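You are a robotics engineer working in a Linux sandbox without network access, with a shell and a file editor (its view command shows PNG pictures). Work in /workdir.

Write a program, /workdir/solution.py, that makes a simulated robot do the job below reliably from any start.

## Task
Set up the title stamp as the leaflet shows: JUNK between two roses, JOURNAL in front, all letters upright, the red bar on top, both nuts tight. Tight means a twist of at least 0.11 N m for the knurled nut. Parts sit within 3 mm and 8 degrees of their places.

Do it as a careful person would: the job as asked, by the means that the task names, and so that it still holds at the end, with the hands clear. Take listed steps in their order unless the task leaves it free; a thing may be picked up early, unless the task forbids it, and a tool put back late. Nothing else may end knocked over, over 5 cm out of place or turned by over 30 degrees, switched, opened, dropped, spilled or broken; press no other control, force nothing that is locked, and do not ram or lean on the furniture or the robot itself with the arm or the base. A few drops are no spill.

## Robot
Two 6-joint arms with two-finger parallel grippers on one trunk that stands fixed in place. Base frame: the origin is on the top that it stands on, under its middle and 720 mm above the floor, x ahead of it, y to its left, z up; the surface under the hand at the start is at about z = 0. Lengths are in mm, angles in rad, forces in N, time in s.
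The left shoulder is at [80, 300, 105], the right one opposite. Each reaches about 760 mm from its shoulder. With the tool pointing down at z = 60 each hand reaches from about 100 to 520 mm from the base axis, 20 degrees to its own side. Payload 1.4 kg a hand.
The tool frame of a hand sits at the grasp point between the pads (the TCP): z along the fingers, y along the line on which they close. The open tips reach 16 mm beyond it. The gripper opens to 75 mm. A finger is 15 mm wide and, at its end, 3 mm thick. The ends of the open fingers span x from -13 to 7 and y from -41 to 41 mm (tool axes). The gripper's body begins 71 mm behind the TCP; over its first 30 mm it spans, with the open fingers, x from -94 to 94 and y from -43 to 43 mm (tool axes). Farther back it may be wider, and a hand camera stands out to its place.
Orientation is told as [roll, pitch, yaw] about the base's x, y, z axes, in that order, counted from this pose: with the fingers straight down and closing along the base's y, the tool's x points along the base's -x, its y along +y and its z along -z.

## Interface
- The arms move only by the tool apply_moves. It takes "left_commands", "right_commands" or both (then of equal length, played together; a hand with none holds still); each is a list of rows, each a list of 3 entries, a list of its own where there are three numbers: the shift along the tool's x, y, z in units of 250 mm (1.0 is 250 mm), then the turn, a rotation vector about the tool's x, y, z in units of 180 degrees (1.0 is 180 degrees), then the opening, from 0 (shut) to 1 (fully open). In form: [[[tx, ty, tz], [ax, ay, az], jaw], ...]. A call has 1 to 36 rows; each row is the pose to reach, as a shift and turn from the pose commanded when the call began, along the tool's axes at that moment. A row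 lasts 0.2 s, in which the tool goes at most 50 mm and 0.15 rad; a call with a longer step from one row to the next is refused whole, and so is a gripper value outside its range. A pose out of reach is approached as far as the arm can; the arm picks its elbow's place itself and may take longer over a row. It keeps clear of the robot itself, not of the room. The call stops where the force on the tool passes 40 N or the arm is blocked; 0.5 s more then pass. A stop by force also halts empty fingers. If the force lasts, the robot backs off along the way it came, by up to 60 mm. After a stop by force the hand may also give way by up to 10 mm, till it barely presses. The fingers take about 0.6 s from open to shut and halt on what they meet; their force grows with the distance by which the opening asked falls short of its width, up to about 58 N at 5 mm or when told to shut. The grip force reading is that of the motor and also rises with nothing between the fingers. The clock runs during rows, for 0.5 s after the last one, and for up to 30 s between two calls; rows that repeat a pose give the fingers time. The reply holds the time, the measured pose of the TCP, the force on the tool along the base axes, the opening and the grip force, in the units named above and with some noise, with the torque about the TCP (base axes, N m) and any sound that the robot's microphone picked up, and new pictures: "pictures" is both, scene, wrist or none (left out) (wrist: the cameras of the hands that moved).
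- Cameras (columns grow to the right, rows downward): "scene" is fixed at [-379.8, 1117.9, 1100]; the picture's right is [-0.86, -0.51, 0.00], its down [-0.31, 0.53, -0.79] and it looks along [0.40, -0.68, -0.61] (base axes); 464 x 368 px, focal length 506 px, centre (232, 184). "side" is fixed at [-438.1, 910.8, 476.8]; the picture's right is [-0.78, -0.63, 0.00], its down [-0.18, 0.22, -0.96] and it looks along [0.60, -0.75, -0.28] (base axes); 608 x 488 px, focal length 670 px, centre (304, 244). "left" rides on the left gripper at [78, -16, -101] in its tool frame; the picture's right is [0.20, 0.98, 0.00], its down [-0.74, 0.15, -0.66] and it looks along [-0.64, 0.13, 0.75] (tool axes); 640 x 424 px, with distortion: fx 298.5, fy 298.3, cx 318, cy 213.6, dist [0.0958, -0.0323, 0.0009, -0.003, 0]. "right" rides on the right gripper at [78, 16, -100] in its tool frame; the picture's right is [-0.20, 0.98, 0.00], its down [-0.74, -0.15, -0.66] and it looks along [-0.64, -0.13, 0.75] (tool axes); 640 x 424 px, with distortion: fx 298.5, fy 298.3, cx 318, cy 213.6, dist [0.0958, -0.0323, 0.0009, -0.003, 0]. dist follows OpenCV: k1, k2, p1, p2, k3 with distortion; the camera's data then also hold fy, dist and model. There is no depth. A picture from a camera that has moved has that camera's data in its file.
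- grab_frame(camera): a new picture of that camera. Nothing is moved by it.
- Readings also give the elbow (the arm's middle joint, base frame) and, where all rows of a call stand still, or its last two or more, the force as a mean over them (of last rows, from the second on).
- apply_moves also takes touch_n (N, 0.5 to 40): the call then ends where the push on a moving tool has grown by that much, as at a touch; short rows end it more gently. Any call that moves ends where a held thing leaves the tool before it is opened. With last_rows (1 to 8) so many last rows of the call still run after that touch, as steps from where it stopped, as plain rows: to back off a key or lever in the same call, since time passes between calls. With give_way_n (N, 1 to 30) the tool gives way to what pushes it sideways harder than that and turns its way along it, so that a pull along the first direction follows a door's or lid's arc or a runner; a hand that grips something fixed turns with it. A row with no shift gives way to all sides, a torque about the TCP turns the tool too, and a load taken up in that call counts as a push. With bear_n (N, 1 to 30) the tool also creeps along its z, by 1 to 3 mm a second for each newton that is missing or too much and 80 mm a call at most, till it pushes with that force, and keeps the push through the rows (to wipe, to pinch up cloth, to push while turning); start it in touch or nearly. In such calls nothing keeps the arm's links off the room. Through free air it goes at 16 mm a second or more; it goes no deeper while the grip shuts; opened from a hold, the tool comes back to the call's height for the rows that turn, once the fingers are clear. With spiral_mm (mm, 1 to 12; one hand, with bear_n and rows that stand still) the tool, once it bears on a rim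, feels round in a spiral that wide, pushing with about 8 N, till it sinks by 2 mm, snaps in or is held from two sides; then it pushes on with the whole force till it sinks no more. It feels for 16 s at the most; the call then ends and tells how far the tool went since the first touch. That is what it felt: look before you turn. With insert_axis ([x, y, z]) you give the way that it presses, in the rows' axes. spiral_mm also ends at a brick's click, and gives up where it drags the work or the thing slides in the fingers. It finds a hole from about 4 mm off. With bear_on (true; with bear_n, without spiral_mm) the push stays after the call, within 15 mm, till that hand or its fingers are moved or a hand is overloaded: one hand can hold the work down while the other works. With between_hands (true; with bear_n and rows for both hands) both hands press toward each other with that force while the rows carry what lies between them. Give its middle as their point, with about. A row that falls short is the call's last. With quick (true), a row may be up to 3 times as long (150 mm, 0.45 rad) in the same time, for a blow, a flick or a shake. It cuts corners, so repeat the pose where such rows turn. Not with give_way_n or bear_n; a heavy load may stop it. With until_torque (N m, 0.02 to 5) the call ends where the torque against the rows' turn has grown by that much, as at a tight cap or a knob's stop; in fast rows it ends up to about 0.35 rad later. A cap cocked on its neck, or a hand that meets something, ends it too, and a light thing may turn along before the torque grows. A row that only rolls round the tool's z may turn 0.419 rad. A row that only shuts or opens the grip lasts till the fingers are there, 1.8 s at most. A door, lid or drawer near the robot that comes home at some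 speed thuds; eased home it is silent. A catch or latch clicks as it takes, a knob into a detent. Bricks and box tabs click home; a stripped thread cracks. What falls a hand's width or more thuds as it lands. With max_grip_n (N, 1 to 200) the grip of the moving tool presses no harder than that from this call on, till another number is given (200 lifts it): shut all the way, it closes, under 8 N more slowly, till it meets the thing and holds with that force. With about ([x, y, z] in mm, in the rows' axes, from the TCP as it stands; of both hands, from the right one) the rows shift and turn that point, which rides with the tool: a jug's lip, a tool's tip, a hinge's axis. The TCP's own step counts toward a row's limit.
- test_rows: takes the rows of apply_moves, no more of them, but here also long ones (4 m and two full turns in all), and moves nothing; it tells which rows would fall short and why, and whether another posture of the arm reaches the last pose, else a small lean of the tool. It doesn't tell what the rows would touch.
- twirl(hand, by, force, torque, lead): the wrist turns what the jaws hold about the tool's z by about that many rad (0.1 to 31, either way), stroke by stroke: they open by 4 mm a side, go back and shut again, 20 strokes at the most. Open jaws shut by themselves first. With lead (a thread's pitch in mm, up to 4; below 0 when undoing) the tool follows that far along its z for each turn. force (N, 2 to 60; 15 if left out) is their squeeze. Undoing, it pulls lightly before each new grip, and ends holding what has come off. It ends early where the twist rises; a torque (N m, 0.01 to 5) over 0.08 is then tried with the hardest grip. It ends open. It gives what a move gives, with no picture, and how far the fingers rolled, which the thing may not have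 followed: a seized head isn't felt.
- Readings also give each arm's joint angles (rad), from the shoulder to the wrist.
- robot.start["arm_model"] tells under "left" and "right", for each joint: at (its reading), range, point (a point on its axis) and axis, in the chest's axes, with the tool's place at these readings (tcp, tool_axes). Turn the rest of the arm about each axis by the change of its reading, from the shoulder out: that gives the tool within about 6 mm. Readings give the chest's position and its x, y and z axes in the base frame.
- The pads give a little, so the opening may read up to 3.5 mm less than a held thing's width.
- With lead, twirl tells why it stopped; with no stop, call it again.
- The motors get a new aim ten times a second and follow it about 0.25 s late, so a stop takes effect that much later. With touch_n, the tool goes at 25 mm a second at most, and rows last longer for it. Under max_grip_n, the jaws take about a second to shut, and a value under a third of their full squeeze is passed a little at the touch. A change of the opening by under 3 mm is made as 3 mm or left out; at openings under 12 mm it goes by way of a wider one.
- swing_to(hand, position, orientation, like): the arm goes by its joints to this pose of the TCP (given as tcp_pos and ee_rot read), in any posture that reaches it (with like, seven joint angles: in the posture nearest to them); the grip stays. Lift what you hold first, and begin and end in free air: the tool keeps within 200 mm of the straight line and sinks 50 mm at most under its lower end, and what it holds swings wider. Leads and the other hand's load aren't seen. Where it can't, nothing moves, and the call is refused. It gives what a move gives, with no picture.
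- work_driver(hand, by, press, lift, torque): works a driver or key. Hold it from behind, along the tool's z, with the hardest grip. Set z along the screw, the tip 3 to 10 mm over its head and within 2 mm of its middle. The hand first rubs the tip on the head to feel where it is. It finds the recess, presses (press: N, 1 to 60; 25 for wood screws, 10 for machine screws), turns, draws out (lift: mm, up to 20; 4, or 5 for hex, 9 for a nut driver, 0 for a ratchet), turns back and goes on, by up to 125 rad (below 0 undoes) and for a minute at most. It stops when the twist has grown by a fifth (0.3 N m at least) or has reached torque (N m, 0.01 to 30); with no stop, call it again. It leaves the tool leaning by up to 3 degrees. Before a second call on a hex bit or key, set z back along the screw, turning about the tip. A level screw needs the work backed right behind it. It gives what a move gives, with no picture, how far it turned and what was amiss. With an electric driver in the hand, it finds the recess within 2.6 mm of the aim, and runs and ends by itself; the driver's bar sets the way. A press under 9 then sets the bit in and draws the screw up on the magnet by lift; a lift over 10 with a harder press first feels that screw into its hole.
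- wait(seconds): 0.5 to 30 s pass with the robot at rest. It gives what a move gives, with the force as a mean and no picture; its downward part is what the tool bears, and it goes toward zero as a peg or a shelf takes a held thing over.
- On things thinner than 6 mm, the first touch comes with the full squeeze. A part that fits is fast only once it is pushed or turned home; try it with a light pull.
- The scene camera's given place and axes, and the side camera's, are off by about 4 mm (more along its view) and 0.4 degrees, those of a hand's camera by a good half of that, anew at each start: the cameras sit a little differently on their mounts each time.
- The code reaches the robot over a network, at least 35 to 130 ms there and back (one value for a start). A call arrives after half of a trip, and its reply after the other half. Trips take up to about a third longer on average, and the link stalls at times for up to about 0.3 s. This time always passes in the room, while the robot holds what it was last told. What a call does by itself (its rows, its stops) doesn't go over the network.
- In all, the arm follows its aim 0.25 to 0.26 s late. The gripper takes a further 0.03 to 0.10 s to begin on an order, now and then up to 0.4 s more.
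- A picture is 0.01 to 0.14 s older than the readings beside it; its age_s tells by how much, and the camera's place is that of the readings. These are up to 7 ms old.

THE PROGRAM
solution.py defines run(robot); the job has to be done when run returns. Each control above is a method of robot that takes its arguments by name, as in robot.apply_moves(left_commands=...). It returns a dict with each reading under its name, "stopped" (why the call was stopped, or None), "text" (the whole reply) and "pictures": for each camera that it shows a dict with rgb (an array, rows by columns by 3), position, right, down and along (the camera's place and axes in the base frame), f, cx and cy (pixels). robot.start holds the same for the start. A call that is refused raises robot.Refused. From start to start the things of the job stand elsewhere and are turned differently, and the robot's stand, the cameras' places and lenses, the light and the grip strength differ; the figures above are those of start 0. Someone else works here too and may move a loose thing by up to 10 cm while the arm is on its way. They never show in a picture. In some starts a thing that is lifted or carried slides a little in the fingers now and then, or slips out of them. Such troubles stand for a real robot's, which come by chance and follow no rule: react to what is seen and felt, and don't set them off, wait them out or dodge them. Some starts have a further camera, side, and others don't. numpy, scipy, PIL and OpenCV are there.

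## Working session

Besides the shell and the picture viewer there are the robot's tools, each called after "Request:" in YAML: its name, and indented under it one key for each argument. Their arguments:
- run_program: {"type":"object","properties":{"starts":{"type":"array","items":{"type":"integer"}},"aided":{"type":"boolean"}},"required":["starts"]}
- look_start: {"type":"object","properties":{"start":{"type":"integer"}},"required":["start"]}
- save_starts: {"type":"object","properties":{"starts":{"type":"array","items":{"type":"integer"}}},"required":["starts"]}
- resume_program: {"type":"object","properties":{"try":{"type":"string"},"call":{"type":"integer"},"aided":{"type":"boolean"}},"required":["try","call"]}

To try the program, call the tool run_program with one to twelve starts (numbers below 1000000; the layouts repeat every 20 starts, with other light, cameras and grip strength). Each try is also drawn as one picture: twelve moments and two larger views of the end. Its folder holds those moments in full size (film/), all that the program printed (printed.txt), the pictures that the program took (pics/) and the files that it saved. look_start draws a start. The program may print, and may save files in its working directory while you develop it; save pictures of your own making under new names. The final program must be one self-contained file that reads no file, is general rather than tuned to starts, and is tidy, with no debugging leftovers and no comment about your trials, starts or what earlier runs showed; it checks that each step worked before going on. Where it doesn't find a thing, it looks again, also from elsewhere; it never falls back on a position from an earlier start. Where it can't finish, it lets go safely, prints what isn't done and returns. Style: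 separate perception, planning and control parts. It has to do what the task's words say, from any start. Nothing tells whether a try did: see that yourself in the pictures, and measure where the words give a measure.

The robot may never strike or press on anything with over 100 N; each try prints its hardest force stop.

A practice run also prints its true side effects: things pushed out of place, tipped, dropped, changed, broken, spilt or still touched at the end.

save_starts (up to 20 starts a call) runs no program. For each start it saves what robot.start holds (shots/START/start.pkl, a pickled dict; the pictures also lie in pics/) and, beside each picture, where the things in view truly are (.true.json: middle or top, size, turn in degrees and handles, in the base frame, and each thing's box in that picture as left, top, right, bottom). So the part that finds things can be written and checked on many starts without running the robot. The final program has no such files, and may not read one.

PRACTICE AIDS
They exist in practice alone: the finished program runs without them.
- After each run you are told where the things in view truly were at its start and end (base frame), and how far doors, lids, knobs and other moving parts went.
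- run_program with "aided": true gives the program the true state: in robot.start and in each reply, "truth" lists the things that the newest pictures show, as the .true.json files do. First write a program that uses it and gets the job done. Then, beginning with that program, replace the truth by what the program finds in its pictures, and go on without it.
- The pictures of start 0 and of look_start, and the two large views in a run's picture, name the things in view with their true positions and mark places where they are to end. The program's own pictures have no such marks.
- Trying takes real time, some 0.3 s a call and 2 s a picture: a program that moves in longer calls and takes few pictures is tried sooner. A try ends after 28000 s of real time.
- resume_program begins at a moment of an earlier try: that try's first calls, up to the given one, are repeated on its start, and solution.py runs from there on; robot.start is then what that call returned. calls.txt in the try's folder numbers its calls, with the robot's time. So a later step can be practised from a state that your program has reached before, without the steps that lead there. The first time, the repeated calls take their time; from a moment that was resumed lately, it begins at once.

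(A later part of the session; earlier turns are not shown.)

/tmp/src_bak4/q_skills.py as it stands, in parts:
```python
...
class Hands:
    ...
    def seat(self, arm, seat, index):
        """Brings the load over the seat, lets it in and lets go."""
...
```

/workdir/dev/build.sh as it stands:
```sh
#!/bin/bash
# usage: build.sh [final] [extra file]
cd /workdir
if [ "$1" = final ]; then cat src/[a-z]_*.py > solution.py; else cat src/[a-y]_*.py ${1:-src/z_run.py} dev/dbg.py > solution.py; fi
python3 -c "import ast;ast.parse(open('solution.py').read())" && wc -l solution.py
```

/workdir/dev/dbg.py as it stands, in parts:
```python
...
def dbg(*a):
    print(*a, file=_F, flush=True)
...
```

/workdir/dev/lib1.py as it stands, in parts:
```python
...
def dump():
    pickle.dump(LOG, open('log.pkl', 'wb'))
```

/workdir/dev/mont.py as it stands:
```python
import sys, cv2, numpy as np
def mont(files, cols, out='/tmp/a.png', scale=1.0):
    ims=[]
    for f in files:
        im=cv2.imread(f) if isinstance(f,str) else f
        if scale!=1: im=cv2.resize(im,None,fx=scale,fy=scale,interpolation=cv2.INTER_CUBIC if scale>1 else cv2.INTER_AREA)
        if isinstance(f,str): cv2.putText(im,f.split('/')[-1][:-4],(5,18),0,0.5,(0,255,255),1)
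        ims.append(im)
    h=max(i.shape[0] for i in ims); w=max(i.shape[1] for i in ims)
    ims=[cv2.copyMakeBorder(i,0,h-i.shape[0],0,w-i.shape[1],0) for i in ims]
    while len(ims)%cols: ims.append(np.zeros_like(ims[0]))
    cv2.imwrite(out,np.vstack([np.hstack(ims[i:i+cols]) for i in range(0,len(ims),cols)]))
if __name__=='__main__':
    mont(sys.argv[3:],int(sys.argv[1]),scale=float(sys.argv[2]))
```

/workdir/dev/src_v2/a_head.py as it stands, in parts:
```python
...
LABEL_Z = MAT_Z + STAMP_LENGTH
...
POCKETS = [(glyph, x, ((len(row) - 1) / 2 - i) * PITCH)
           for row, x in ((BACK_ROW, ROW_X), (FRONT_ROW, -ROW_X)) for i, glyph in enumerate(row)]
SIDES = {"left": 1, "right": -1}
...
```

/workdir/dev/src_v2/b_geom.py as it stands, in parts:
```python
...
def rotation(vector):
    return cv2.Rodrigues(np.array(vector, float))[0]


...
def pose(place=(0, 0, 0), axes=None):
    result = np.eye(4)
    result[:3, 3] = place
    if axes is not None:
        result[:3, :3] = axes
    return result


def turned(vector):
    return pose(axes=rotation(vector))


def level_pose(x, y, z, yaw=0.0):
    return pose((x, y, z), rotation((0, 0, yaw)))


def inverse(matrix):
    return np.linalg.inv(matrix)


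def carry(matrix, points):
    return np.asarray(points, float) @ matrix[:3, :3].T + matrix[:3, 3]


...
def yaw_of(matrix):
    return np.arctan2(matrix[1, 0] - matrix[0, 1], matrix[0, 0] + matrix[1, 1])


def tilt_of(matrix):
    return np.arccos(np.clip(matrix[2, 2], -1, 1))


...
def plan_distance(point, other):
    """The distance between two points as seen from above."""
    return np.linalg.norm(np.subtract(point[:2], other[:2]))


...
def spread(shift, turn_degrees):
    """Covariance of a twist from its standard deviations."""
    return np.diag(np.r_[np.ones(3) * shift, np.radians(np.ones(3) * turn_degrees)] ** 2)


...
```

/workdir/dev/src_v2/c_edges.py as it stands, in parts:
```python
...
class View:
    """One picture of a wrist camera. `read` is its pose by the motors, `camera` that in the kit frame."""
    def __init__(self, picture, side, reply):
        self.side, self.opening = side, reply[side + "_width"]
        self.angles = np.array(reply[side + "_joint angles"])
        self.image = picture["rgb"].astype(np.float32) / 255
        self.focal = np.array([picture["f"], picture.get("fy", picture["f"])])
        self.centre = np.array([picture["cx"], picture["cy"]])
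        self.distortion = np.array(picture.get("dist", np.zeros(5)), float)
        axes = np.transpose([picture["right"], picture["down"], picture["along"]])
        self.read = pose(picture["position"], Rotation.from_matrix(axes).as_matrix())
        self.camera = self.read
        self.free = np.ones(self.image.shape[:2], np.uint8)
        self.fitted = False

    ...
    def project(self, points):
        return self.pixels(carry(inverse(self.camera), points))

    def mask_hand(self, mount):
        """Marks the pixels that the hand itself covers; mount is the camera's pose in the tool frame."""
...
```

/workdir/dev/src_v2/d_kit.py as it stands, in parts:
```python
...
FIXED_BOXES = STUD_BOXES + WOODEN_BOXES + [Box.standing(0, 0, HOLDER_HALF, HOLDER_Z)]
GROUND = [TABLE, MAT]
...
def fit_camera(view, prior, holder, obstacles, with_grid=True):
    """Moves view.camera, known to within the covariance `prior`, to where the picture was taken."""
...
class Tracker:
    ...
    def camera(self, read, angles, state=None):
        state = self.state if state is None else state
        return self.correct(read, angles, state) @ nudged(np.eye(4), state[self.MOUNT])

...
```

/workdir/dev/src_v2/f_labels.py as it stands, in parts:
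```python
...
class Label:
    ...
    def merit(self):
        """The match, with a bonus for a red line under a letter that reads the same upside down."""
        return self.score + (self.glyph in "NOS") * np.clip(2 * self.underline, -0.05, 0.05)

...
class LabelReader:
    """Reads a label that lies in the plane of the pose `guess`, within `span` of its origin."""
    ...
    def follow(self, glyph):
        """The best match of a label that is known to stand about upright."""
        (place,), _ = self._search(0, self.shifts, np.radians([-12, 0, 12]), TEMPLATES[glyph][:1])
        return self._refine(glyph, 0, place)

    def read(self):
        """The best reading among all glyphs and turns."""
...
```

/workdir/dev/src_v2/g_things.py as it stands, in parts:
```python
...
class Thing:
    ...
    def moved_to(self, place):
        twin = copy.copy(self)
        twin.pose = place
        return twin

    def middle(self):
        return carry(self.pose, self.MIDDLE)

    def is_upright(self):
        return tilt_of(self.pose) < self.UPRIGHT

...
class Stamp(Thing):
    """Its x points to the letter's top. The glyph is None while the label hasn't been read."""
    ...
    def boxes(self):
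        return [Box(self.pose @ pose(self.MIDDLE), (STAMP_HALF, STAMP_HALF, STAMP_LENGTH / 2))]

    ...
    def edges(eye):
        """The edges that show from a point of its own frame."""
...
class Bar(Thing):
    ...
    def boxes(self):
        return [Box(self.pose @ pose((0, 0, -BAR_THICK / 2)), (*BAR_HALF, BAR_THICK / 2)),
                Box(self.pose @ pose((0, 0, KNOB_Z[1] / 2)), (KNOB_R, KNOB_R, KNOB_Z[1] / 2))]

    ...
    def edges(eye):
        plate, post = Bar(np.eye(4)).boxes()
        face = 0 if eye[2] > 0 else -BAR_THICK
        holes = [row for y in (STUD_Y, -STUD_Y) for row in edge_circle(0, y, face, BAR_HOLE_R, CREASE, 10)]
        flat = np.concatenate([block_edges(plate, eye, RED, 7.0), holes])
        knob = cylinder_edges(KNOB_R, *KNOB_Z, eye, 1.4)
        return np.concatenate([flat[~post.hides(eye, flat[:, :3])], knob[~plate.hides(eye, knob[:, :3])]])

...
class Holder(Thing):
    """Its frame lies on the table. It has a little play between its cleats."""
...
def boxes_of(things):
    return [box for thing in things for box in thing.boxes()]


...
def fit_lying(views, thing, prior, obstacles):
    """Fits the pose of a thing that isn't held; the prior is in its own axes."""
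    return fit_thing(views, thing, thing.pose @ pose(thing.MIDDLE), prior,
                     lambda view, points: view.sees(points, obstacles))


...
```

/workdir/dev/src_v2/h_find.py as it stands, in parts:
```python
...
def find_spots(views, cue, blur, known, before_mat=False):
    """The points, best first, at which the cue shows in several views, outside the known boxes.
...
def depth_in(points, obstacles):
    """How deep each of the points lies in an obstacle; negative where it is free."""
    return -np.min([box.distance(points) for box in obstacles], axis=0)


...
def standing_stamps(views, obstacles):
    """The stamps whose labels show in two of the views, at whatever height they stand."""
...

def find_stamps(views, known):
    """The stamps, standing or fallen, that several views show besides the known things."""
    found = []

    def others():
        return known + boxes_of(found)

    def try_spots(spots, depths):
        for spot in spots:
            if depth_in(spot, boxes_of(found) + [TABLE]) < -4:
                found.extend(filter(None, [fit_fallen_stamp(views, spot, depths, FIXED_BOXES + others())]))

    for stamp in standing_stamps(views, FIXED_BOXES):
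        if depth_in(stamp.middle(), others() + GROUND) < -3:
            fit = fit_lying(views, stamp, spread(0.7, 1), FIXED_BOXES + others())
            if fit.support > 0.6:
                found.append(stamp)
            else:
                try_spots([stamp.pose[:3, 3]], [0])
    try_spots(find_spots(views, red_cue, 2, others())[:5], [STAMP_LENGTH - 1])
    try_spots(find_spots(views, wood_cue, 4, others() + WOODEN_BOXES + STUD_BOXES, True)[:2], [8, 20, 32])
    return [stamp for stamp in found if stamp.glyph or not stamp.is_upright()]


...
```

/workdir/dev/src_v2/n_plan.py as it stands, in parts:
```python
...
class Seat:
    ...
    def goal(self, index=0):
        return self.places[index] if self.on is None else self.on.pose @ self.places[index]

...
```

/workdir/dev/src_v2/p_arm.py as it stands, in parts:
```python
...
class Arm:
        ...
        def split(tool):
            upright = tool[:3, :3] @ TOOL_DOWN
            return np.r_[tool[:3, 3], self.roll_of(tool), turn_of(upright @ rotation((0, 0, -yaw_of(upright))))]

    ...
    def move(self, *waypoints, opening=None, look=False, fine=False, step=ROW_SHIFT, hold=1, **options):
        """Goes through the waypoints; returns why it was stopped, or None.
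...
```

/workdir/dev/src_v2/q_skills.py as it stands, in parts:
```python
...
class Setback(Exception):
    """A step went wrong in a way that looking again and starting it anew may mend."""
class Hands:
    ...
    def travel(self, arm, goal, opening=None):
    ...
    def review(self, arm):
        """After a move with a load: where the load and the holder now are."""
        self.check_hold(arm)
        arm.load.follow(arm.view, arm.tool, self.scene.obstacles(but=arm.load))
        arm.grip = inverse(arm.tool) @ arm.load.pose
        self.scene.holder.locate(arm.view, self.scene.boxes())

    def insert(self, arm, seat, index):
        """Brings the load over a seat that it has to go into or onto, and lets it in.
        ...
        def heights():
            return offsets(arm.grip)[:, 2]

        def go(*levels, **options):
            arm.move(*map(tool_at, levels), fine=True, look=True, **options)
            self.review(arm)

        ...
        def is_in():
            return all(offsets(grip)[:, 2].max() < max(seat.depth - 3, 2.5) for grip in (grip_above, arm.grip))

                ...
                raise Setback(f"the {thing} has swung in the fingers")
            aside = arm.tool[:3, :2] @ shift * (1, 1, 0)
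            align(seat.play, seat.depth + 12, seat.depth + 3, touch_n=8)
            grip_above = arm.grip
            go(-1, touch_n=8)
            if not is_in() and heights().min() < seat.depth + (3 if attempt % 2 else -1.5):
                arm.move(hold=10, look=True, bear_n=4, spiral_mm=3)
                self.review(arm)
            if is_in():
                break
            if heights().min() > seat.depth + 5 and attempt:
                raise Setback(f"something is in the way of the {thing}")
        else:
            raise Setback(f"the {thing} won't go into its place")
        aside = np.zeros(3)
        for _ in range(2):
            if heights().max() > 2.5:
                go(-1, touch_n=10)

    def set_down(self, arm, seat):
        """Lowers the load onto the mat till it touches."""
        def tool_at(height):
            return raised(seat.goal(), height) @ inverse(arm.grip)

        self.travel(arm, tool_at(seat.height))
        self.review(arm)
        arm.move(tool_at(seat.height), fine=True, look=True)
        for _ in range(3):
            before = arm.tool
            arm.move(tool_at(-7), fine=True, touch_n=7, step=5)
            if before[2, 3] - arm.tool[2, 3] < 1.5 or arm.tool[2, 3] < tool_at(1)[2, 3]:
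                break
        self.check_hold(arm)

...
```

```bash
cd /workdir && cat > dev/off.py <<'EOF'
"""Views from the saved pictures of a try without a log."""
import sys, glob, json, numpy as np, cv2, types
src=''.join(open(f).read() for f in sorted(glob.glob('/workdir/src/[a-z]_*.py')))
S=types.ModuleType('S'); exec(compile(src,'src','exec'),S.__dict__); globals().update({k:v for k,v in S.__dict__.items() if not k.startswith('__')})
np.set_printoptions(suppress=True,precision=1,linewidth=200)
def load(d,n,width,kit,obstacles=()):
    f=glob.glob(f'{d}/pics/{n:03d}_*.json')[0]; side=f[:-5].split('_')[-1]
    p=json.load(open(f)); p['rgb']=cv2.imread(f[:-4]+'png')[...,::-1]
    v=View(p,side,{side+'_width':width,side+'_joint angles':[0]*7})
    sg=SIDES[side]; Rc=np.array([[0.2*sg,0.98,0],[-0.74,0.15*sg,-0.66],[-0.64,0.13*sg,0.75]]).T
    mount=pose((78,-16*sg,-101),Rotation.from_matrix(Rc).as_matrix()); v.mask_hand(mount)
    best=None
    for dx in (0,7,-7):
      for dy in (0,7,-7):
        v.camera=inverse(pose((kit[0]+dx,kit[1]+dy,0)))@v.read
        lever=np.eye(6); lever[:3,3:]=np.cross(np.eye(3),v.camera[:3,:3]@(0,0.3,-1)*v.camera[2,3]).T
        fit_camera(v,lever@spread((4,4,7),(2.5,2.5,1.5))@lever.T,Holder(),list(obstacles),with_grid=False)
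        fit=fit_camera(v,spread(1.5,0.4),Holder(),list(obstacles))
        if best is None or fit.support>best[0]: best=fit.support,v.camera
      if best[0]>0.75: break
    v.camera=best[1]; v.fitted=True; v.support=best[0]
    return v
def draw(v,things,box=None,scale=3):
    im=cv2.resize((v.image[...,::-1]*255).astype(np.uint8),None,fx=scale,fy=scale,interpolation=cv2.INTER_CUBIC)
    for t in things:
        e=t.edges(carry(inverse(t.pose),v.camera[:3,3]))
        for p in v.project(carry(t.pose,e[:,:3])): cv2.circle(im,tuple(((p+0.5)*scale).astype(int)),1,(0,255,0),-1)
    c=(v.project(things[0].middle())*scale).astype(int); r=55*scale
    im=cv2.copyMakeBorder(im,r,r,r,r,cv2.BORDER_CONSTANT)
    return im[c[1]:c[1]+2*r,c[0]:c[0]+2*r]
EOF
cat > /tmp/t1.py <<'EOF'
import sys; sys.path.insert(0,'/workdir/dev')
from off import *
from mont import mont
d='/workdir/runs/035_start1129'
known=[Stamp(pose((x,y,LABEL_Z)),g) for g,x,y in POCKETS[:11]]
kb=boxes_of(known)
ims=[]
for ns in ((260,261,262),(263,265,266),(267,268,269),(281,282,283),(290,291,292)):
    V=[load(d,n,0,(275,-20),kb) for n in ns]
    print(ns,[round(v.support,2) for v in V])
    st=standing_stamps(V,FIXED_BOXES)
    print('  standing',[(s.glyph,s.pose[:3,3],round(np.degrees(yaw_of(s.pose)))) for s in st if s.glyph=='A'])
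    F=find_stamps(V,kb)
    for s in F:
        print('  found',s.glyph,s.pose[:3,3],s.pose[:3,2]*57,'tilt',np.degrees(tilt_of(s.pose)),'yaw',np.degrees(yaw_of(s.pose)))
        if plan_distance(s.middle(),(-21,-38))<20: ims+=[draw(v,[s]) for v in V]; last=s
v=load(d,295,30,(275,-20),kb); ims.append(draw(v,[last]))
l=LabelReader(v,last.pose,5); print(l.follow('A').score,l.follow('A').pose[:3,3],l.read().score,l.read().glyph)
mont(ims,4,'/tmp/a.png')
EOF
python3 /tmp/t1.py
```

```text
(260, 261, 262) [np.float64(0.63), np.float64(0.59), np.float64(0.62)]
  standing []
(263, 265, 266) [np.float64(0.65), np.float64(0.59), np.float64(0.63)]
  standing []
(267, 268, 269) [np.float64(0.63), np.float64(0.54), np.float64(0.61)]
  standing []
(281, 282, 283) [np.float64(0.67), np.float64(0.73), np.float64(0.72)]
  standing [('A', array([-20.1, -27.9,  60.1]), 13), ('A', array([-20.1, -27.9,  60.2]), 13)]
(290, 291, 292) [np.float64(0.68), np.float64(0.67), np.float64(0.73)]
  standing [('A', array([-20. , -27.7,  60.4]), 10)]Traceback (most recent call last):
  File "/tmp/t1.py", line 17, in <module>
    v=load(d,295,30,(275,-20),kb); ims.append(draw(v,[last]))
                                                      ^^^^
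NameError: name 'last' is not defined. Did you mean: 'list'?
```

View /tmp/a.png

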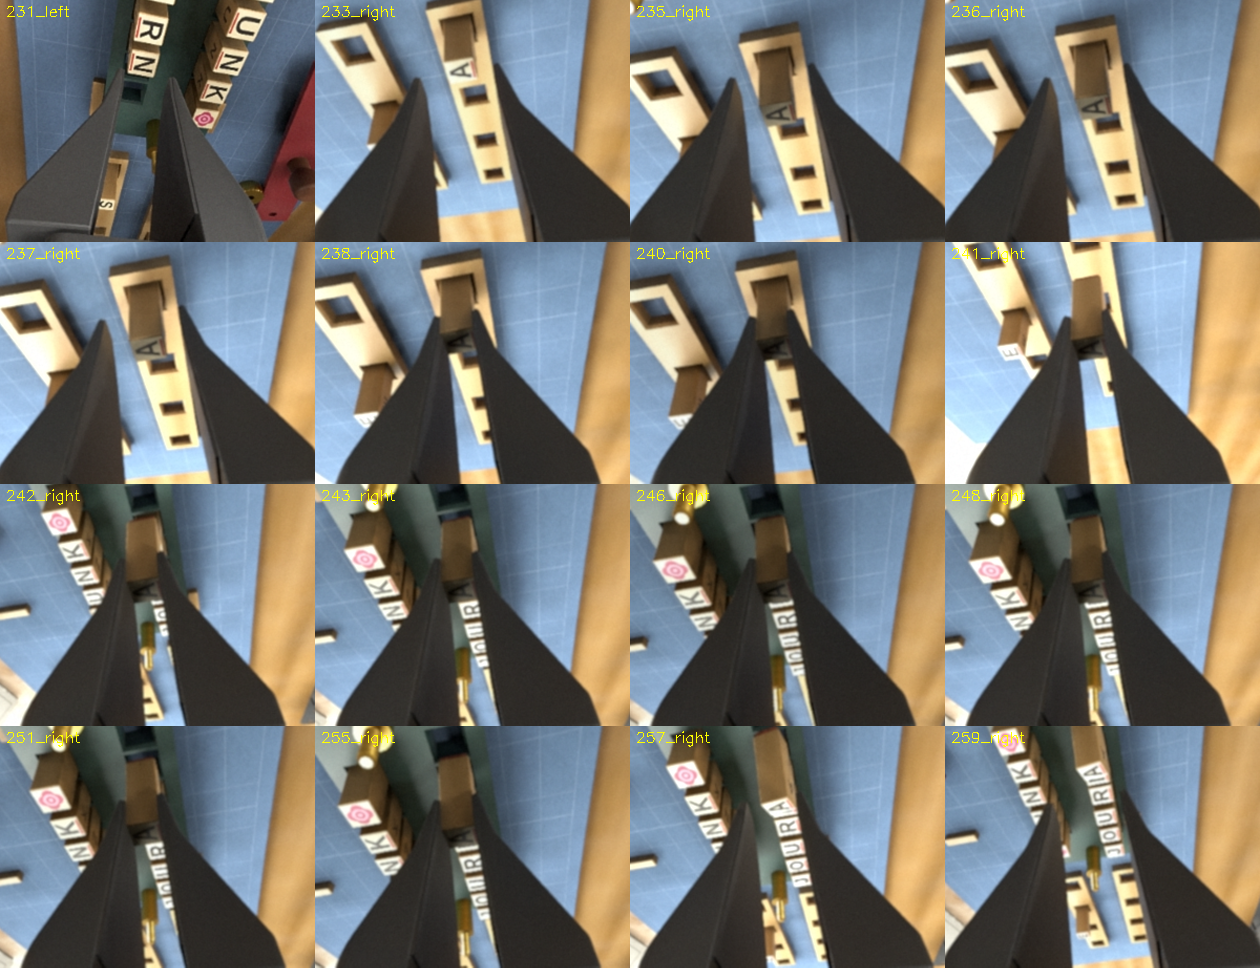

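```bash
cd /workdir && cat > /tmp/t1.py <<'EOF'
import sys; sys.path.insert(0,'/workdir/dev')
from off import *
from mont import mont
d='/workdir/runs/035_start1129'
known=[Stamp(pose((x,y,LABEL_Z)),g) for g,x,y in POCKETS[:11]]
kb=boxes_of(known)
ims=[]
A=Stamp(level_pose(-20,-28,60.2,0.2),'A')
for n in (260,261,262,281,282,283,290,291,292,295,267,269):
    v=load(d,n,30 if n==295 else 0,(275,-20),kb); ims.append(draw(v,[A]))
    l=LabelReader(v,A.pose,5); f=l.follow('A'); print(n,round(f.score,2),f.pose[:3,3],round(l.read().score,2),l.read().glyph)
mont(ims,4,'/tmp/a.png')
EOF
python3 /tmp/t1.py
```

```text
260 0.89 [-20.3 -27.9  60.2] 0.89 A
261 0.61 [-20.7 -28.3  60.2] 0.61 A
262 0.45 [-21.2 -28.1  60.2] 0.67 U
281 0.53 [-19.8 -28.   60.2] 0.55 L
282 0.84 [-20.2 -27.9  60.2] 0.84 A
283 0.92 [-20.3 -27.8  60.2] 0.92 A
290 0.8 [-20.1 -27.9  60.2] 0.8 A
291 0.88 [-20.  -27.8  60.2] 0.88 A
292 0.38 [-18.6 -22.6  60.2] 0.5 L
295 0.45 [-20.8 -28.5  60.2] 0.56 L
267 0.18 [-17.1 -25.9  60.2] 0.28 E
269 0.42 [-15.  -23.2  60.2] 0.62 U
```

View /tmp/a.png

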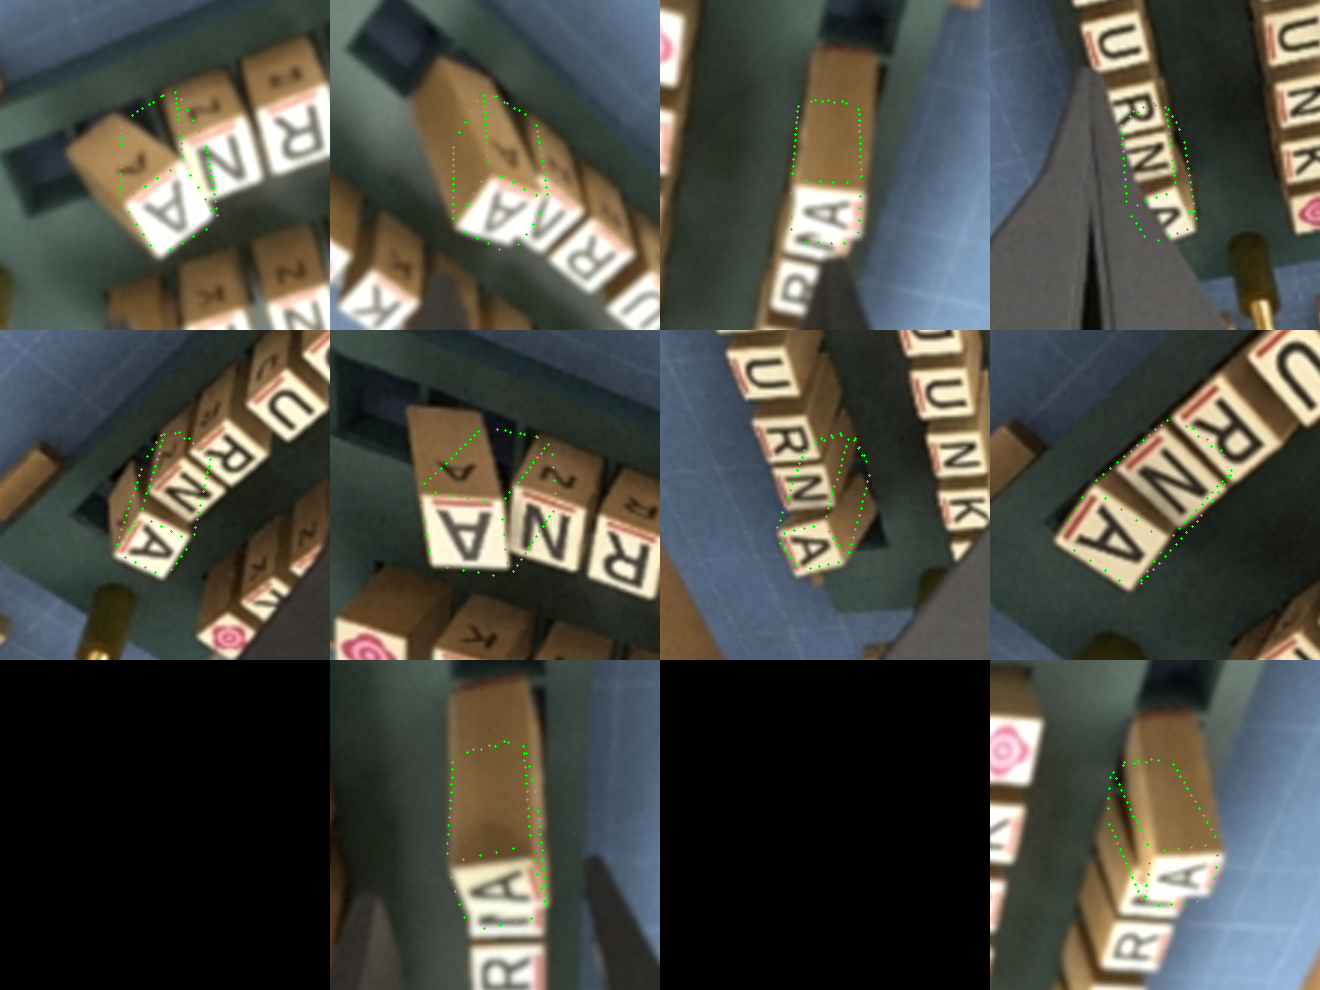

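```bash
cd /workdir && cat > /tmp/t2.py <<'EOF'
import sys,pickle,os; sys.path.insert(0,'/workdir/dev')
from off import *
import off
from mont import mont
d='/workdir/runs/035_start1129'
known=[Stamp(pose((x,y,LABEL_Z)),g) for g,x,y in POCKETS[:11]]
kb=boxes_of(known)
sets=((260,261,262),(263,265,266),(281,282,283),(290,291,292),(298,299,300),(301,302,303),(311,312,313))
if not os.path.exists('/tmp/v1129.pkl'):
    pickle.dump({n:load(d,n,0,(275,-20),kb).__dict__ for ns in sets for n in ns},open('/tmp/v1129.pkl','wb'))
D=pickle.load(open('/tmp/v1129.pkl','rb'))
def view(n):
    v=View.__new__(View); v.__dict__.update(D[n]); return v
def best_fit(views, guesses, prior, obstacles, merit):
    def fitted(thing, covariance):
        fit = fit_lying(views, thing, covariance, obstacles)
        thing = thing.moved_to(fit.pose)
        points = np.concatenate([box.points() for box in thing.boxes()])
        inside = depth_in(points, obstacles + GROUND).max()
        astray = max(-inside, inside - 4, depth_in(points, FIXED_BOXES + GROUND).max())
        return fit.support * merit(thing) - 0.05 * max(0, astray - 1) - 3 / (fit.count + 1), thing, (fit.support,merit(thing),astray,fit.count)
    fits = sorted((fitted(guess, prior) for guess in guesses), key=lambda entry: -entry[0])
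    score, thing, info = max((fitted(thing, prior / 5) for _, thing,_ in fits[:4]), key=lambda entry: entry[0])
    print('    best',round(score,2),np.round(info,2).tolist(),thing.pose[:3,3],thing.pose[:3,2]*57)
    return thing if score > 0.5 else None
off.S.best_fit=best_fit
if __name__=='__main__':
  ims=[]
  for ns in sets:
    V=[view(n) for n in ns]; print(ns)
    st=[s for s in standing_stamps(V,FIXED_BOXES) if s.glyph=='A']
    for s in st[:1]: print('  standing',s.pose[:3,3],fit_lying(V,s,spread(0.7,1),FIXED_BOXES+kb).support)
    for s in find_stamps(V,kb): print('  found',s.glyph,s.pose[:3,3],s.pose[:3,2]*57)
    g=Stamp(pose((-20,-28,60),rotation((-0.45,0,0))@rotation((0,0,0.15))))
    f=fit_lying(V,g,spread(2.5,(7,7,10)),FIXED_BOXES+kb); print('  from truth-like',round(f.support,2),f.count,f.pose[:3,3],f.pose[:3,2]*57, depth_in(g.moved_to(f.pose).boxes()[0].points(),FIXED_BOXES).max())
    if len(ims)<8: ims+=[draw(v,[g.moved_to(f.pose)],scale=2) for v in V]
  mont(ims,5,'/tmp/a.png')
EOF
python3 /tmp/t2.py
```

```text
(260, 261, 262)
    best -0.11 [0.12, 0.42, 0.75, 18.0] [148.5 -22.3  44.3] [34.9  2.3 45. ]
    best -0.13 [0.11, 0.41, 0.83, 16.0] [148.8 -29.1  44.2] [34.4  1.  45.4]
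    best -0.17 [0.09, 0.22, 1.0, 15.0] [133.3 -15.5  46. ] [17.8 21.7 49.6]
    best -0.07 [0.23, 0.03, 0.37, 37.0] [ 96.8 -61.2  30.4] [-10.6 -50.7  23.9]
    best -0.15 [0.38, 0.03, 3.1, 57.0] [ 78.  -28.1  39.7] [-38.    1.9  42.5]
    best 0.21 [0.83, 0.45, 3.82, 158.0] [-20.5 -28.1  60.4] [ 0.1 20.3 53.3]
    best -0.25 [0.46, 0.69, 10.9, 39.0] [  8.8 -31.5  43.3] [  6.2 -19.9  53.1]
  from truth-like 0.81 143 [-20.4 -28.1  60.2] [ 0.  20.3 53.3] 3.9691909319370673
(263, 265, 266)
    best -0.11 [0.1, 0.45, 0.61, 18.0] [158.2 -23.   32.3] [50.3  9.2 25.3]
    best -0.1 [0.17, 0.43, 1.94, 24.0] [149.6 -34.8  43.2] [34.9  0.2 45. ]
    best -0.06 [0.13, 0.46, 0.56, 23.0] [163.  -23.2  28. ] [52.9  8.9 19.2]
    best -0.06 [0.45, 0.03, 1.66, 72.0] [ 92.8 -40.1  39. ] [-38.2 -15.9  39.2]
    best -0.07 [0.15, 0.41, 0.39, 22.0] [148.  -33.8  44.4] [34.9  0.2 45.1]
    best 0.23 [0.81, 0.48, 3.86, 150.0] [-20.5 -28.1  60.3] [ 0.2 20.3 53.3]
    best -0.2 [0.38, 0.7, 8.87, 40.0] [  4.4 -23.7  50.2] [-1.8  0.8 57. ]
  from truth-like 0.8 151 [-20.5 -28.1  60.4] [ 0.1 20.2 53.3] 3.8148993986432203
(281, 282, 283)
  standing [-20.1 -27.9  60.1] 0.6296296296296297
    best -0.01 [0.23, 0.31, 1.28, 45.0] [141.1  11.2  44.6] [31.4 22.8 41.7]
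    best -0.12 [0.27, 0.04, 1.8, 32.0] [106.5 -86.9  35. ] [  3.9 -48.   30.5]
    best -0.02 [0.23, 0.34, 0.31, 30.0] [137.  -45.6  51.9] [34.3  0.2 45.5]
    best -0.05 [0.19, 0.36, 0.33, 25.0] [140.  -42.2  49.7] [34.2  1.3 45.5]
    best -0.11 [0.33, 0.04, 1.88, 36.0] [ 89.1 -29.9  42.2] [-41.   13.9  37. ]
    best 0.29 [0.55, 0.6, -0.55, 71.0] [-24.1 -24.7  69.6] [-16.3  17.2  51.8]
    best -3.45 [0.0, 0.6, 10.0, 0.0] [ -8.9 -30.3   3. ] [-49.4  28.5   0. ]
  from truth-like 0.94 134 [-20.5 -27.8  60.2] [-0.1 20.6 53.2] 3.95683665512518
(290, 291, 292)
  standing [-20.  -27.7  60.4] 0.6842105263157895
    best -0.04 [0.33, 0.03, 0.88, 62.0] [106.2 -67.9  43.6] [-7.3 34.4 44.9]
    best -0.05 [0.28, 0.04, 0.3, 46.0] [107.2   1.1  13.8] [-13.1  55.5   0.3]
    best -0.1 [0.17, 0.04, 0.12, 26.0] [133.8 -36.3  45.7] [32.9 -6.4 46.1]
    best -0.06 [0.3, 0.03, 1.1, 43.0] [109.4 -17.4  42.9] [-11.2  32.7  45.3]
    best -0.06 [0.27, 0.04, 0.84, 42.0] [115.9   0.7  17.8] [ 3.4 56.6  5.6]
    best 0.11 [0.37, 0.46, 1.11, 50.0] [  3.2 -26.7  30.5] [  0.  -56.9   2.6]
    best 0.12 [0.37, 0.47, 0.61, 56.0] [10.6 -7.9 68.1] [47.3 27.9 15.4]
  from truth-like 0.89 67 [-20.2 -27.8  60.3] [ 0.3 19.9 53.4] 3.8563834448433774
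(298, 299, 300)
    best -0.05 [0.28, 0.03, 0.61, 48.0] [119.8 -17.2  39.7] [42.2  7.2 37.6]
    best -0.06 [0.25, 0.15, 1.41, 40.0] [142.1 -17.4  36.9] [45.9  0.9 33.8]
    best -0.85 [0.14, 0.44, 14.58, 12.0] [123.6 -62.9  63. ] [42.1 -9.7 37.2]
    best -0.55 [0.17, 0.15, 9.12, 17.0] [109.1 -66.5  60.3] [ 25.2 -25.8  44.1]
    best -0.27 [0.12, 0.03, 3.47, 19.0] [98.3 -1.3 26.9] [ 2.4 56.8  3.9]
    best 0.18 [0.79, 0.45, 4.0, 137.0] [-20.4 -28.2  60.2] [ 0.1 20.2 53.3]
    best -0.18 [0.57, 0.66, 10.92, 50.0] [ 19.5 -28.2  46.2] [21.6 -8.8 52. ]
  from truth-like 0.8 141 [-20.4 -28.2  60.2] [ 0.  20.1 53.3] 3.9703907943211014
(301, 302, 303)
    best -0.19 [0.08, 0.44, 0.09, 12.0] [147.9 -15.7  43.4] [33.1 12.7 44.6]
    best -0.07 [0.13, 0.45, 1.15, 24.0] [158.2  -9.4  32.2] [46.3 20.9 25.9]
    best -0.13 [0.14, 0.44, 1.98, 20.0] [150.4 -31.5  42.9] [34.7  1.5 45.2]
    best -0.04 [0.2, 0.43, 1.53, 28.0] [163.4 -38.8  28.7] [52.2 -8.4 21.3]
    best -0.16 [0.11, 0.42, 1.81, 17.0] [144.1 -19.3  46.4] [32.1  9.8 46.1]
    best 0.2 [0.8, 0.46, 4.01, 149.0] [-20.4 -28.1  60.2] [ 0.3 20.4 53.2]
    best -0.25 [0.48, 0.66, 10.99, 45.0] [  4.6 -34.1  38.5] [ -4.3 -30.6  47.9]
  from truth-like 0.8 152 [-20.4 -28.1  60.2] [ 0.2 20.3 53.3] 3.95698402608172
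(311, 312, 313)
  standing [-20.1 -27.9  60. ] 0.6226415094339622
    best -0.0 [0.21, 0.41, 0.33, 32.0] [155.8 -13.7  35.1] [48.   9.6 29.2]
    best -0.01 [0.3, 0.19, 0.49, 44.0] [132.6  -9.9  46.1] [30.5 14.6 45.9]
    best -0.01 [0.24, 0.37, 0.12, 30.0] [ 146.5 -100.1   45.1] [35.1 -3.3 44.8]
    best -0.03 [0.32, 0.14, 0.6, 40.0] [130.8 -89.9  43.7] [36.3  2.4 43.9]
    best -0.04 [0.32, 0.1, 0.56, 41.0] [127.1 -75.5  42.5] [27.2 29.4 40.6]
    best 0.41 [0.82, 0.58, 1.74, 99.0] [-20.4 -42.   23.2] [  0.  -20.4 -53.2]
    best -3.45 [0.0, 0.6, 10.0, 0.0] [-11.6 -45.7   3. ] [-55.1 -14.8   0. ]
  found E [ 35.1 195.2  48. ] [ 0.  0. 57.]
  from truth-like 0.91 125 [-20.6 -27.8  60.3] [-0.3 20.7 53.1] 3.783483015217417
```

View /tmp/a.png

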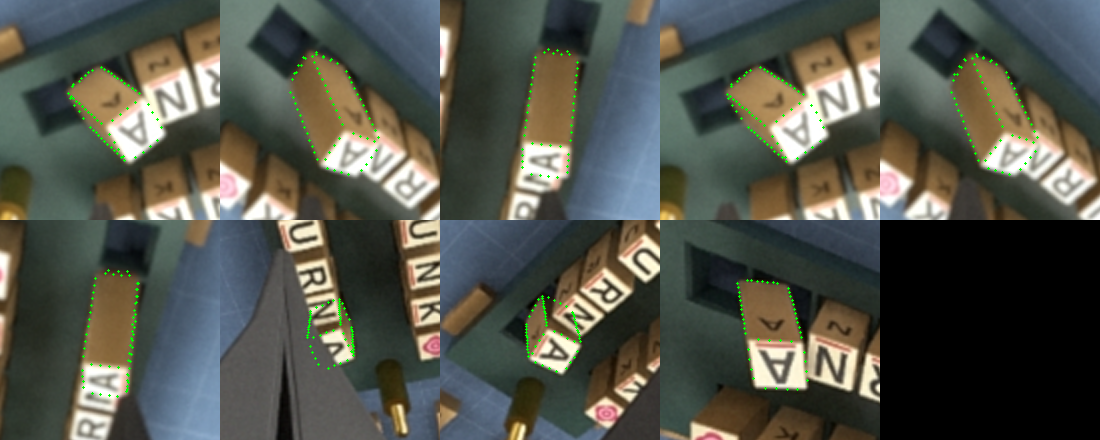

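```bash
cd /workdir && python3 - <<'EOF'
p='src/q_skills.py'
s=open(p).read()
s=s.replace('''max(seat.depth - 3, 2.5) for grip in''','''max(seat.depth - 6, 2.5) for grip in''')
old=s[s.index('            if is_in():\n                break\n'):s.index('    def set_down(self, arm, seat):')]
new='''            for _ in range(2):
                if 2.5 < heights().max() < seat.depth - 3:
                    go(-1, touch_n=10)
            if is_in():
                return
            if heights().min() > seat.depth + 5 and attempt:
                raise Setback(f"something is in the way of the {thing}")
        raise Setback(f"the {thing} won't go into its place")

'''
s=s.replace(old,new); open(p,'w').write(s)

p='src/h_find.py'
s=open(p).read()
old=s[s.index('    for stamp in standing_stamps(views, FIXED_BOXES):'):s.index('    try_spots(find_spots(views, red_cue')]
new='''    for stamp in standing_stamps(views, FIXED_BOXES):
        if depth_in(stamp.middle(), others() + GROUND) < -3:
            found += filter(None, [straight_or_leaning(views, stamp, FIXED_BOXES + others())])
            try_spots([stamp.pose[:3, 3]], [0])
'''
s=s.replace(old,new)
s=s.replace('''def find_stamps(views, known):''','''def straight_or_leaning(views, stamp, obstacles):
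    """A stamp that was found by its label, as its edges show it to stand; None if they don't bear it out."""
    support = fit_lying(views, stamp, spread(0.7, 1), obstacles).support
    leans = itertools.product(np.radians((12, 26)), np.arange(8) * np.pi / 4)
    guesses = [Stamp(stamp.pose @ turned((tilt * np.cos(way), tilt * np.sin(way), 0))) for tilt, way in leans]
    fits = [fit_lying(views, guess, spread(2.5, 7), obstacles) for guess in guesses]
    fit = max(fits, key=lambda fit: fit.support * (np.linalg.norm(fit.pose[:3, 3] - stamp.pose[:3, 3]) < 3))
    if fit.support > max(0.7, support + 0.1) and not Stamp(fit.pose).is_upright():
        return Stamp(fit.pose)
    return stamp if support > 0.6 else None


def find_stamps(views, known):''')
open(p,'w').write(s)
EOF
sed -n '/^def straight_or/,/^def flat_nuts/p' src/h_find.py
cat > /tmp/t3.py <<'EOF'
import sys,pickle,os,time; sys.path.insert(0,'/workdir/dev')
from off import *
known=[Stamp(pose((x,y,LABEL_Z)),g) for g,x,y in POCKETS[:11]]
sets=((260,261,262),(263,265,266),(281,282,283),(290,291,292),(298,299,300),(301,302,303),(311,312,313))
D=pickle.load(open('/tmp/v1129.pkl','rb'))
def view(n):
    v=View.__new__(View); v.__dict__.update(D[n]); return v
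for kn in (known,[]):
  kb=boxes_of(kn)
  for ns in sets:
    V=[view(n) for n in ns]; t=time.time()
    F=find_stamps(V,kb)
    print(ns,round(time.time()-t,1),[(s.glyph,np.round(s.pose[:3,3]).tolist(),round(np.degrees(tilt_of(s.pose)))) for s in F])
EOF
python3 /tmp/t3.py
```

```text
def straight_or_leaning(views, stamp, obstacles):
    """A stamp that was found by its label, as its edges show it to stand; None if they don't bear it out."""
    support = fit_lying(views, stamp, spread(0.7, 1), obstacles).support
    leans = itertools.product(np.radians((12, 26)), np.arange(8) * np.pi / 4)
    guesses = [Stamp(stamp.pose @ turned((tilt * np.cos(way), tilt * np.sin(way), 0))) for tilt, way in leans]
    fits = [fit_lying(views, guess, spread(2.5, 7), obstacles) for guess in guesses]
    fit = max(fits, key=lambda fit: fit.support * (np.linalg.norm(fit.pose[:3, 3] - stamp.pose[:3, 3]) < 3))
    if fit.support > max(0.7, support + 0.1) and not Stamp(fit.pose).is_upright():
        return Stamp(fit.pose)
    return stamp if support > 0.6 else None


def find_stamps(views, known):
    """The stamps, standing or fallen, that several views show besides the known things."""
    found = []

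    def others():
        return known + boxes_of(found)

    def try_spots(spots, depths):
        for spot in spots:
            if depth_in(spot, boxes_of(found) + [TABLE]) < -4:
                found.extend(filter(None, [fit_fallen_stamp(views, spot, depths, FIXED_BOXES + others())]))

    for stamp in standing_stamps(views, FIXED_BOXES):
        if depth_in(stamp.middle(), others() + GROUND) < -3:
            found += filter(None, [straight_or_leaning(views, stamp, FIXED_BOXES + others())])
            try_spots([stamp.pose[:3, 3]], [0])
    try_spots(find_spots(views, red_cue, 2, others())[:5], [STAMP_LENGTH - 1])
    try_spots(find_spots(views, wood_cue, 4, others() + WOODEN_BOXES + STUD_BOXES, True)[:2], [8, 20, 32])
    return [stamp for stamp in found if stamp.glyph or not stamp.is_upright()]


def flat_nuts(view, obstacles):
(260, 261, 262) 12.4 []
(263, 265, 266) 11.5 []
(281, 282, 283) 11.1 []
(290, 291, 292) 12.0 []
(298, 299, 300) 11.9 []
(301, 302, 303) 11.5 []
(311, 312, 313) 11.5 [('E', [35.0, 195.0, 48.0], 0)]
(260, 261, 262) 14.9 [('U', [-20.0, 20.0, 48.0], 0), ('U', [21.0, 10.0, 48.0], 0), ('R', [-21.0, -1.0, 48.0], 0), ('K', [21.0, -29.0, 48.0], 0), ('*', [21.0, -48.0, 48.0], 0), ('J', [-21.0, 58.0, 48.0], 0), ('N', [21.0, -9.0, 48.0], 0), ('*', [21.0, 48.0, 48.0], 0)]
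(263, 265, 266) 14.8 [('U', [-20.0, 20.0, 48.0], 0), ('U', [21.0, 10.0, 48.0], 0), ('O', [-20.0, 38.0, 48.0], 0), ('K', [20.0, -29.0, 48.0], 0), ('J', [-21.0, 58.0, 48.0], 0), ('*', [21.0, -48.0, 48.0], 0), ('N', [21.0, -9.0, 48.0], 0), ('J', [21.0, 28.0, 48.0], 0), ('R', [-21.0, -0.0, 48.0], 0)]
(281, 282, 283) 16.0 [('U', [-21.0, 20.0, 48.0], 0), ('O', [-21.0, 38.0, 48.0], 0), ('U', [21.0, 10.0, 48.0], 0), ('R', [-21.0, -1.0, 48.0], 0), ('J', [-21.0, 57.0, 48.0], 0), ('J', [21.0, 28.0, 48.0], 0), ('K', [21.0, -29.0, 48.0], 0), ('N', [21.0, -10.0, 48.0], 0), (None, [-20.0, -28.0, 60.0], 21), ('*', [21.0, 48.0, 48.0], 0), ('*', [21.0, -48.0, 48.0], 0)]
(290, 291, 292) 15.7 [('U', [21.0, 10.0, 48.0], 0), ('U', [-20.0, 20.0, 48.0], 0), ('J', [21.0, 28.0, 48.0], 0), ('N', [21.0, -9.0, 48.0], 0), ('J', [-21.0, 57.0, 48.0], 0), ('R', [-21.0, -0.0, 48.0], 0), ('*', [21.0, 48.0, 48.0], 0), ('O', [-20.0, 38.0, 48.0], 0), (None, [-20.0, -28.0, 61.0], 20)]
(298, 299, 300) 15.9 [('U', [-20.0, 20.0, 48.0], 0), ('U', [21.0, 10.0, 48.0], 0), ('R', [-21.0, -0.0, 48.0], 0), ('K', [20.0, -29.0, 48.0], 0), ('*', [21.0, -48.0, 48.0], 0), ('J', [-21.0, 58.0, 48.0], 0), ('N', [21.0, -9.0, 48.0], 0), ('J', [21.0, 29.0, 48.0], 0), ('O', [-20.0, 38.0, 48.0], 0), ('*', [21.0, 48.0, 48.0], 0)]
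(301, 302, 303) 15.6 [('U', [-20.0, 20.0, 48.0], 0), ('U', [21.0, 10.0, 48.0], 0), ('O', [-20.0, 38.0, 48.0], 0), ('R', [-21.0, -0.0, 48.0], 0), ('K', [20.0, -29.0, 48.0], 0), ('J', [-21.0, 58.0, 48.0], 0), ('*', [20.0, -48.0, 48.0], 0), ('N', [21.0, -9.0, 48.0], 0), ('J', [21.0, 28.0, 48.0], 0)]
(311, 312, 313) 18.4 [('U', [-21.0, 20.0, 48.0], 0), ('U', [21.0, 10.0, 48.0], 0), ('O', [-21.0, 38.0, 48.0], 0), ('R', [-21.0, -0.0, 48.0], 0), ('J', [-21.0, 57.0, 48.0], 0), ('J', [21.0, 28.0, 48.0], 0), ('N', [21.0, -10.0, 48.0], 0), ('K', [21.0, -29.0, 48.0], 0), ('E', [35.0, 195.0, 48.0], 0), ('*', [21.0, 48.0, 48.0], 0), (None, [-20.0, -28.0, 60.0], 21), ('*', [21.0, -48.0, 48.0], 0)]
```

```bash
cd /workdir && python3 - <<'EOF'
p='src/h_find.py'
s=open(p).read()
old=s[s.index('    for stamp in standing_stamps(views, FIXED_BOXES):'):s.index('    try_spots(find_spots(views, red_cue')]
new='''    for guess in standing_stamps(views, FIXED_BOXES):
        if depth_in(guess.pose[:3, 3], others() + GROUND) < -3:
            stamp = straight_or_leaning(views, guess, FIXED_BOXES + others())
            if stamp is None:
                try_spots([guess.pose[:3, 3]], [0])
            elif depth_in(stamp.middle(), others() + GROUND) < -3:
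                found.append(stamp)
'''
s=s.replace(old,new)
old=s[s.index('    fit = max(fits, key=lambda fit: fit.support * (np'):s.index('    return stamp if support > 0.6 else None')]
new='''    for fit in sorted(fits, key=lambda fit: -fit.support):
        at_label = np.linalg.norm(fit.pose[:3, 3] - stamp.pose[:3, 3]) < 3
        if at_label and fit.support > max(0.7, support + 0.1) and tilt_of(fit.pose) > Stamp.UPRIGHT:
            return Stamp(fit.pose)
'''
s=s.replace(old,new)
open(p,'w').write(s)
EOF
sed -i 's/^for kn in (known,\[\]):/for kn in (known,):/' /tmp/t3.py; python3 /tmp/t3.py; cat exp/rec.py exp/drop.py | head -120
```

```text
(260, 261, 262) 12.1 []
(263, 265, 266) 11.5 []
(281, 282, 283) 12.2 [(None, [-20.0, -28.0, 60.0], 21)]
(290, 291, 292) 12.9 [(None, [-20.0, -28.0, 61.0], 20)]
(298, 299, 300) 12.6 []
(301, 302, 303) 11.7 []
(311, 312, 313) 12.2 [('E', [35.0, 195.0, 48.0], 0), (None, [-20.0, -28.0, 60.0], 21)]
exec(open('/workdir/src/z_run.py').read())
# the whole job, with drops made on purpose to test the recovery
import zlib
DROPS = dict(stamps=2, bar=0.6, nut=0.8)
_Job = Job
class Job(_Job):
    def __init__(self, robot):
        super().__init__(robot)
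        rng = np.random.default_rng(zlib.crc32(robot.start['pictures']['left']['rgb'].tobytes()))
        hands = self.hands; count = collections.Counter()
        due = {(Stamp, int(i)) for i in rng.choice(14, DROPS['stamps'], replace=False)}
        if rng.random() < DROPS['bar']: due.add((Bar, 0))
        if rng.random() < DROPS['nut']: due.add((Nut, int(rng.integers(2))))
        travel, transfer = hands.travel, hands.transfer; state = {}
        def my_transfer(plan):
            kind = type(plan.thing); state['drop'] = False
            if plan.thing.is_upright():
                state['drop'] = (kind, count[kind]) in due; count[kind] += 1
            transfer(plan)
        def my_travel(arm, goal, opening=None):
            if arm.load and state.get('drop'):
                state['drop'] = False
                way, start = [], arm.tool
                for g in plan_route(arm, goal, self.scene.obstacles(but=arm.load)):
                    way += arm.between(start, g, 8); start = g
                k = int(rng.integers(len(way))); dbg(f'NOTE DROP {arm.load} at {way[k][:3, 3]}')
                arm.move(eased(arm, way[k])); arm.move(opening=arm.span + 3.5); arm.move(opening=0, hold=2, look=True); hands.check_hold(arm)
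            travel(arm, goal, opening)
        hands.travel, hands.transfer = my_travel, my_transfer
exec(open('/workdir/src/z_run.py').read())
def run(robot):
    rng = np.random.default_rng(int(abs(robot.start['left_tcp_pos'][0] * 1000 + robot.start['right_tcp_pos'][2] * 37)))
    job = Job(robot); H = job.hands; scene = job.scene
    H.find_bearings()
    for point in job.SURVEY[::-1]:
        scene.take_in(H.look_at(point))
    def drop(plan):
        arm, thing = plan.arm, plan.thing
        H.take(arm, thing, plan.grasp)
        goal = raised(plan.seat.goal(plan.index), plan.seat.height()) @ inverse(arm.grip)
        route = plan_route(arm, goal, scene.obstacles(but=thing))
        if len(route) > 1 and np.linalg.norm(route[0][:2, 3] - arm.tool[:2, 3]) < 3: arm.move(route[0]); route = route[1:]
        way = arm.between(arm.tool, route[0], rng.choice([12, 25, 42])); k = int(rng.uniform(0, 1) ** 1.3 * len(way))
        if k > 8: arm.move(way[k - 6]); way = way[k - 5:]; k = 5
        cmds = [arm._command_for(t) for t in way[:k + 3]]
        cmds += cmds[-1:] * 3
        rows = arm._rows(cmds)
        for r in rows[k:]: r[2] = (thing.WIDTH + rng.choice([3, 8])) / 75
        arm.opening = thing.WIDTH + 8
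        arm.load = None; scene.forget(thing)
        arm.call('apply_moves', True, **{arm.side + '_commands': rows})
        p = way[min(k + 1, len(way) - 1)][:2, 3]
        dbg('DROP', thing, p)
        for turn in (0, 1.0, -1.0):
            H.look_at(p, height=120, turn=turn); LOG[-1]['drop'] = (str(thing), p)
    steps = [(Stamp, p) for p in job.pockets] + [(Bar, None), (Nut, STUD_Y), (Nut, -STUD_Y)]
    for kind, what in steps:
        try:
            if kind is Stamp:
                seated = [job.in_pocket(o) for o in job.pockets]
                things = [s for s in scene.all_of(Stamp) if s.glyph == what.glyph and s not in seated]; seat = what
            elif kind is Bar:
                things = scene.all_of(Bar); seat = Seat(pose((0, 0, BAR_SEATED_Z)), 2, STUD_Z - SHOULDER_Z, 0.5, scene.holder)
            else:
                things = sorted(scene.all_of(Nut), key=lambda n: abs(n.pose[1, 3] - what))[:1]
                seat = Seat(pose((0, what, STUD_Z - PILOT + NUT_HEIGHT)), 12, PILOT, 0.4, scene.holder)
            plan = plan_next(H.arms, scene, things[:1], [seat])
            if plan is None: continue
            if kind is not Stamp or rng.uniform() < 0.55: drop(plan)
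            else: H.transfer(plan)
        except Setback:
            H.stand_by()
```

```bash
cd /workdir && cat > exp/rim.py <<'EOF'
exec(open('/workdir/src/z_run.py').read())
# stamps only; some are let go on the rim, and some get a wrong grip estimate
import zlib
CAP = 3000
_Job = Job
class Job(_Job):
    def __init__(self, robot):
        super().__init__(robot)
        rng = np.random.default_rng(zlib.crc32(robot.start['pictures']['left']['rgb'].tobytes()))
        hands = self.hands; order = list(rng.permutation(13))
        modes = {self.pockets[i]: m for i, m in zip(order, 'rrrggg')}
        insert = hands.insert
        def my_insert(arm, seat, index):
            mode = modes.pop(seat, None)
            if mode == 'g':
                ray = arm.grip[:3, 3] - arm.mount[:3, 3]; ray = ray / ray[2] * rng.choice([3.0, 4.0, -3.0])
                arm.grip = pose(ray) @ arm.grip; dbg('NOTE GRIP ERROR', ray)
            if mode != 'r': return insert(arm, seat, index)
            a = rng.integers(4) * np.pi / 2 + rng.normal() * 0.3; off = rng.uniform(2.5, 4) * np.array([np.cos(a), np.sin(a), 0])
            at = lambda h: pose(off + (0, 0, h)) @ seat.goal(index) @ inverse(arm.grip)
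            hands.travel(arm, at(seat.height)); hands.review(arm)
            for h in (24, 19, 19, 10):
                arm.move(at(h), fine=True, look=True, touch_n=8); hands.review(arm)
            dbg('NOTE RIM', arm.load, off)
        hands.insert = my_insert
    def set_bar(self): pass
    def set_nut(self, y): pass
EOF
python3 dev/lint.py; dev/build.sh exp/rim.py
```

```text
never read: ['_', 'run']
unused in inherit 914 {'former'}
unused in follow 983 {'obstacles', 'tool'}
long: [] trailing: []
end '"The title stamp is set up.")\n' suspicious: ['truth']
2337 solution.py
```

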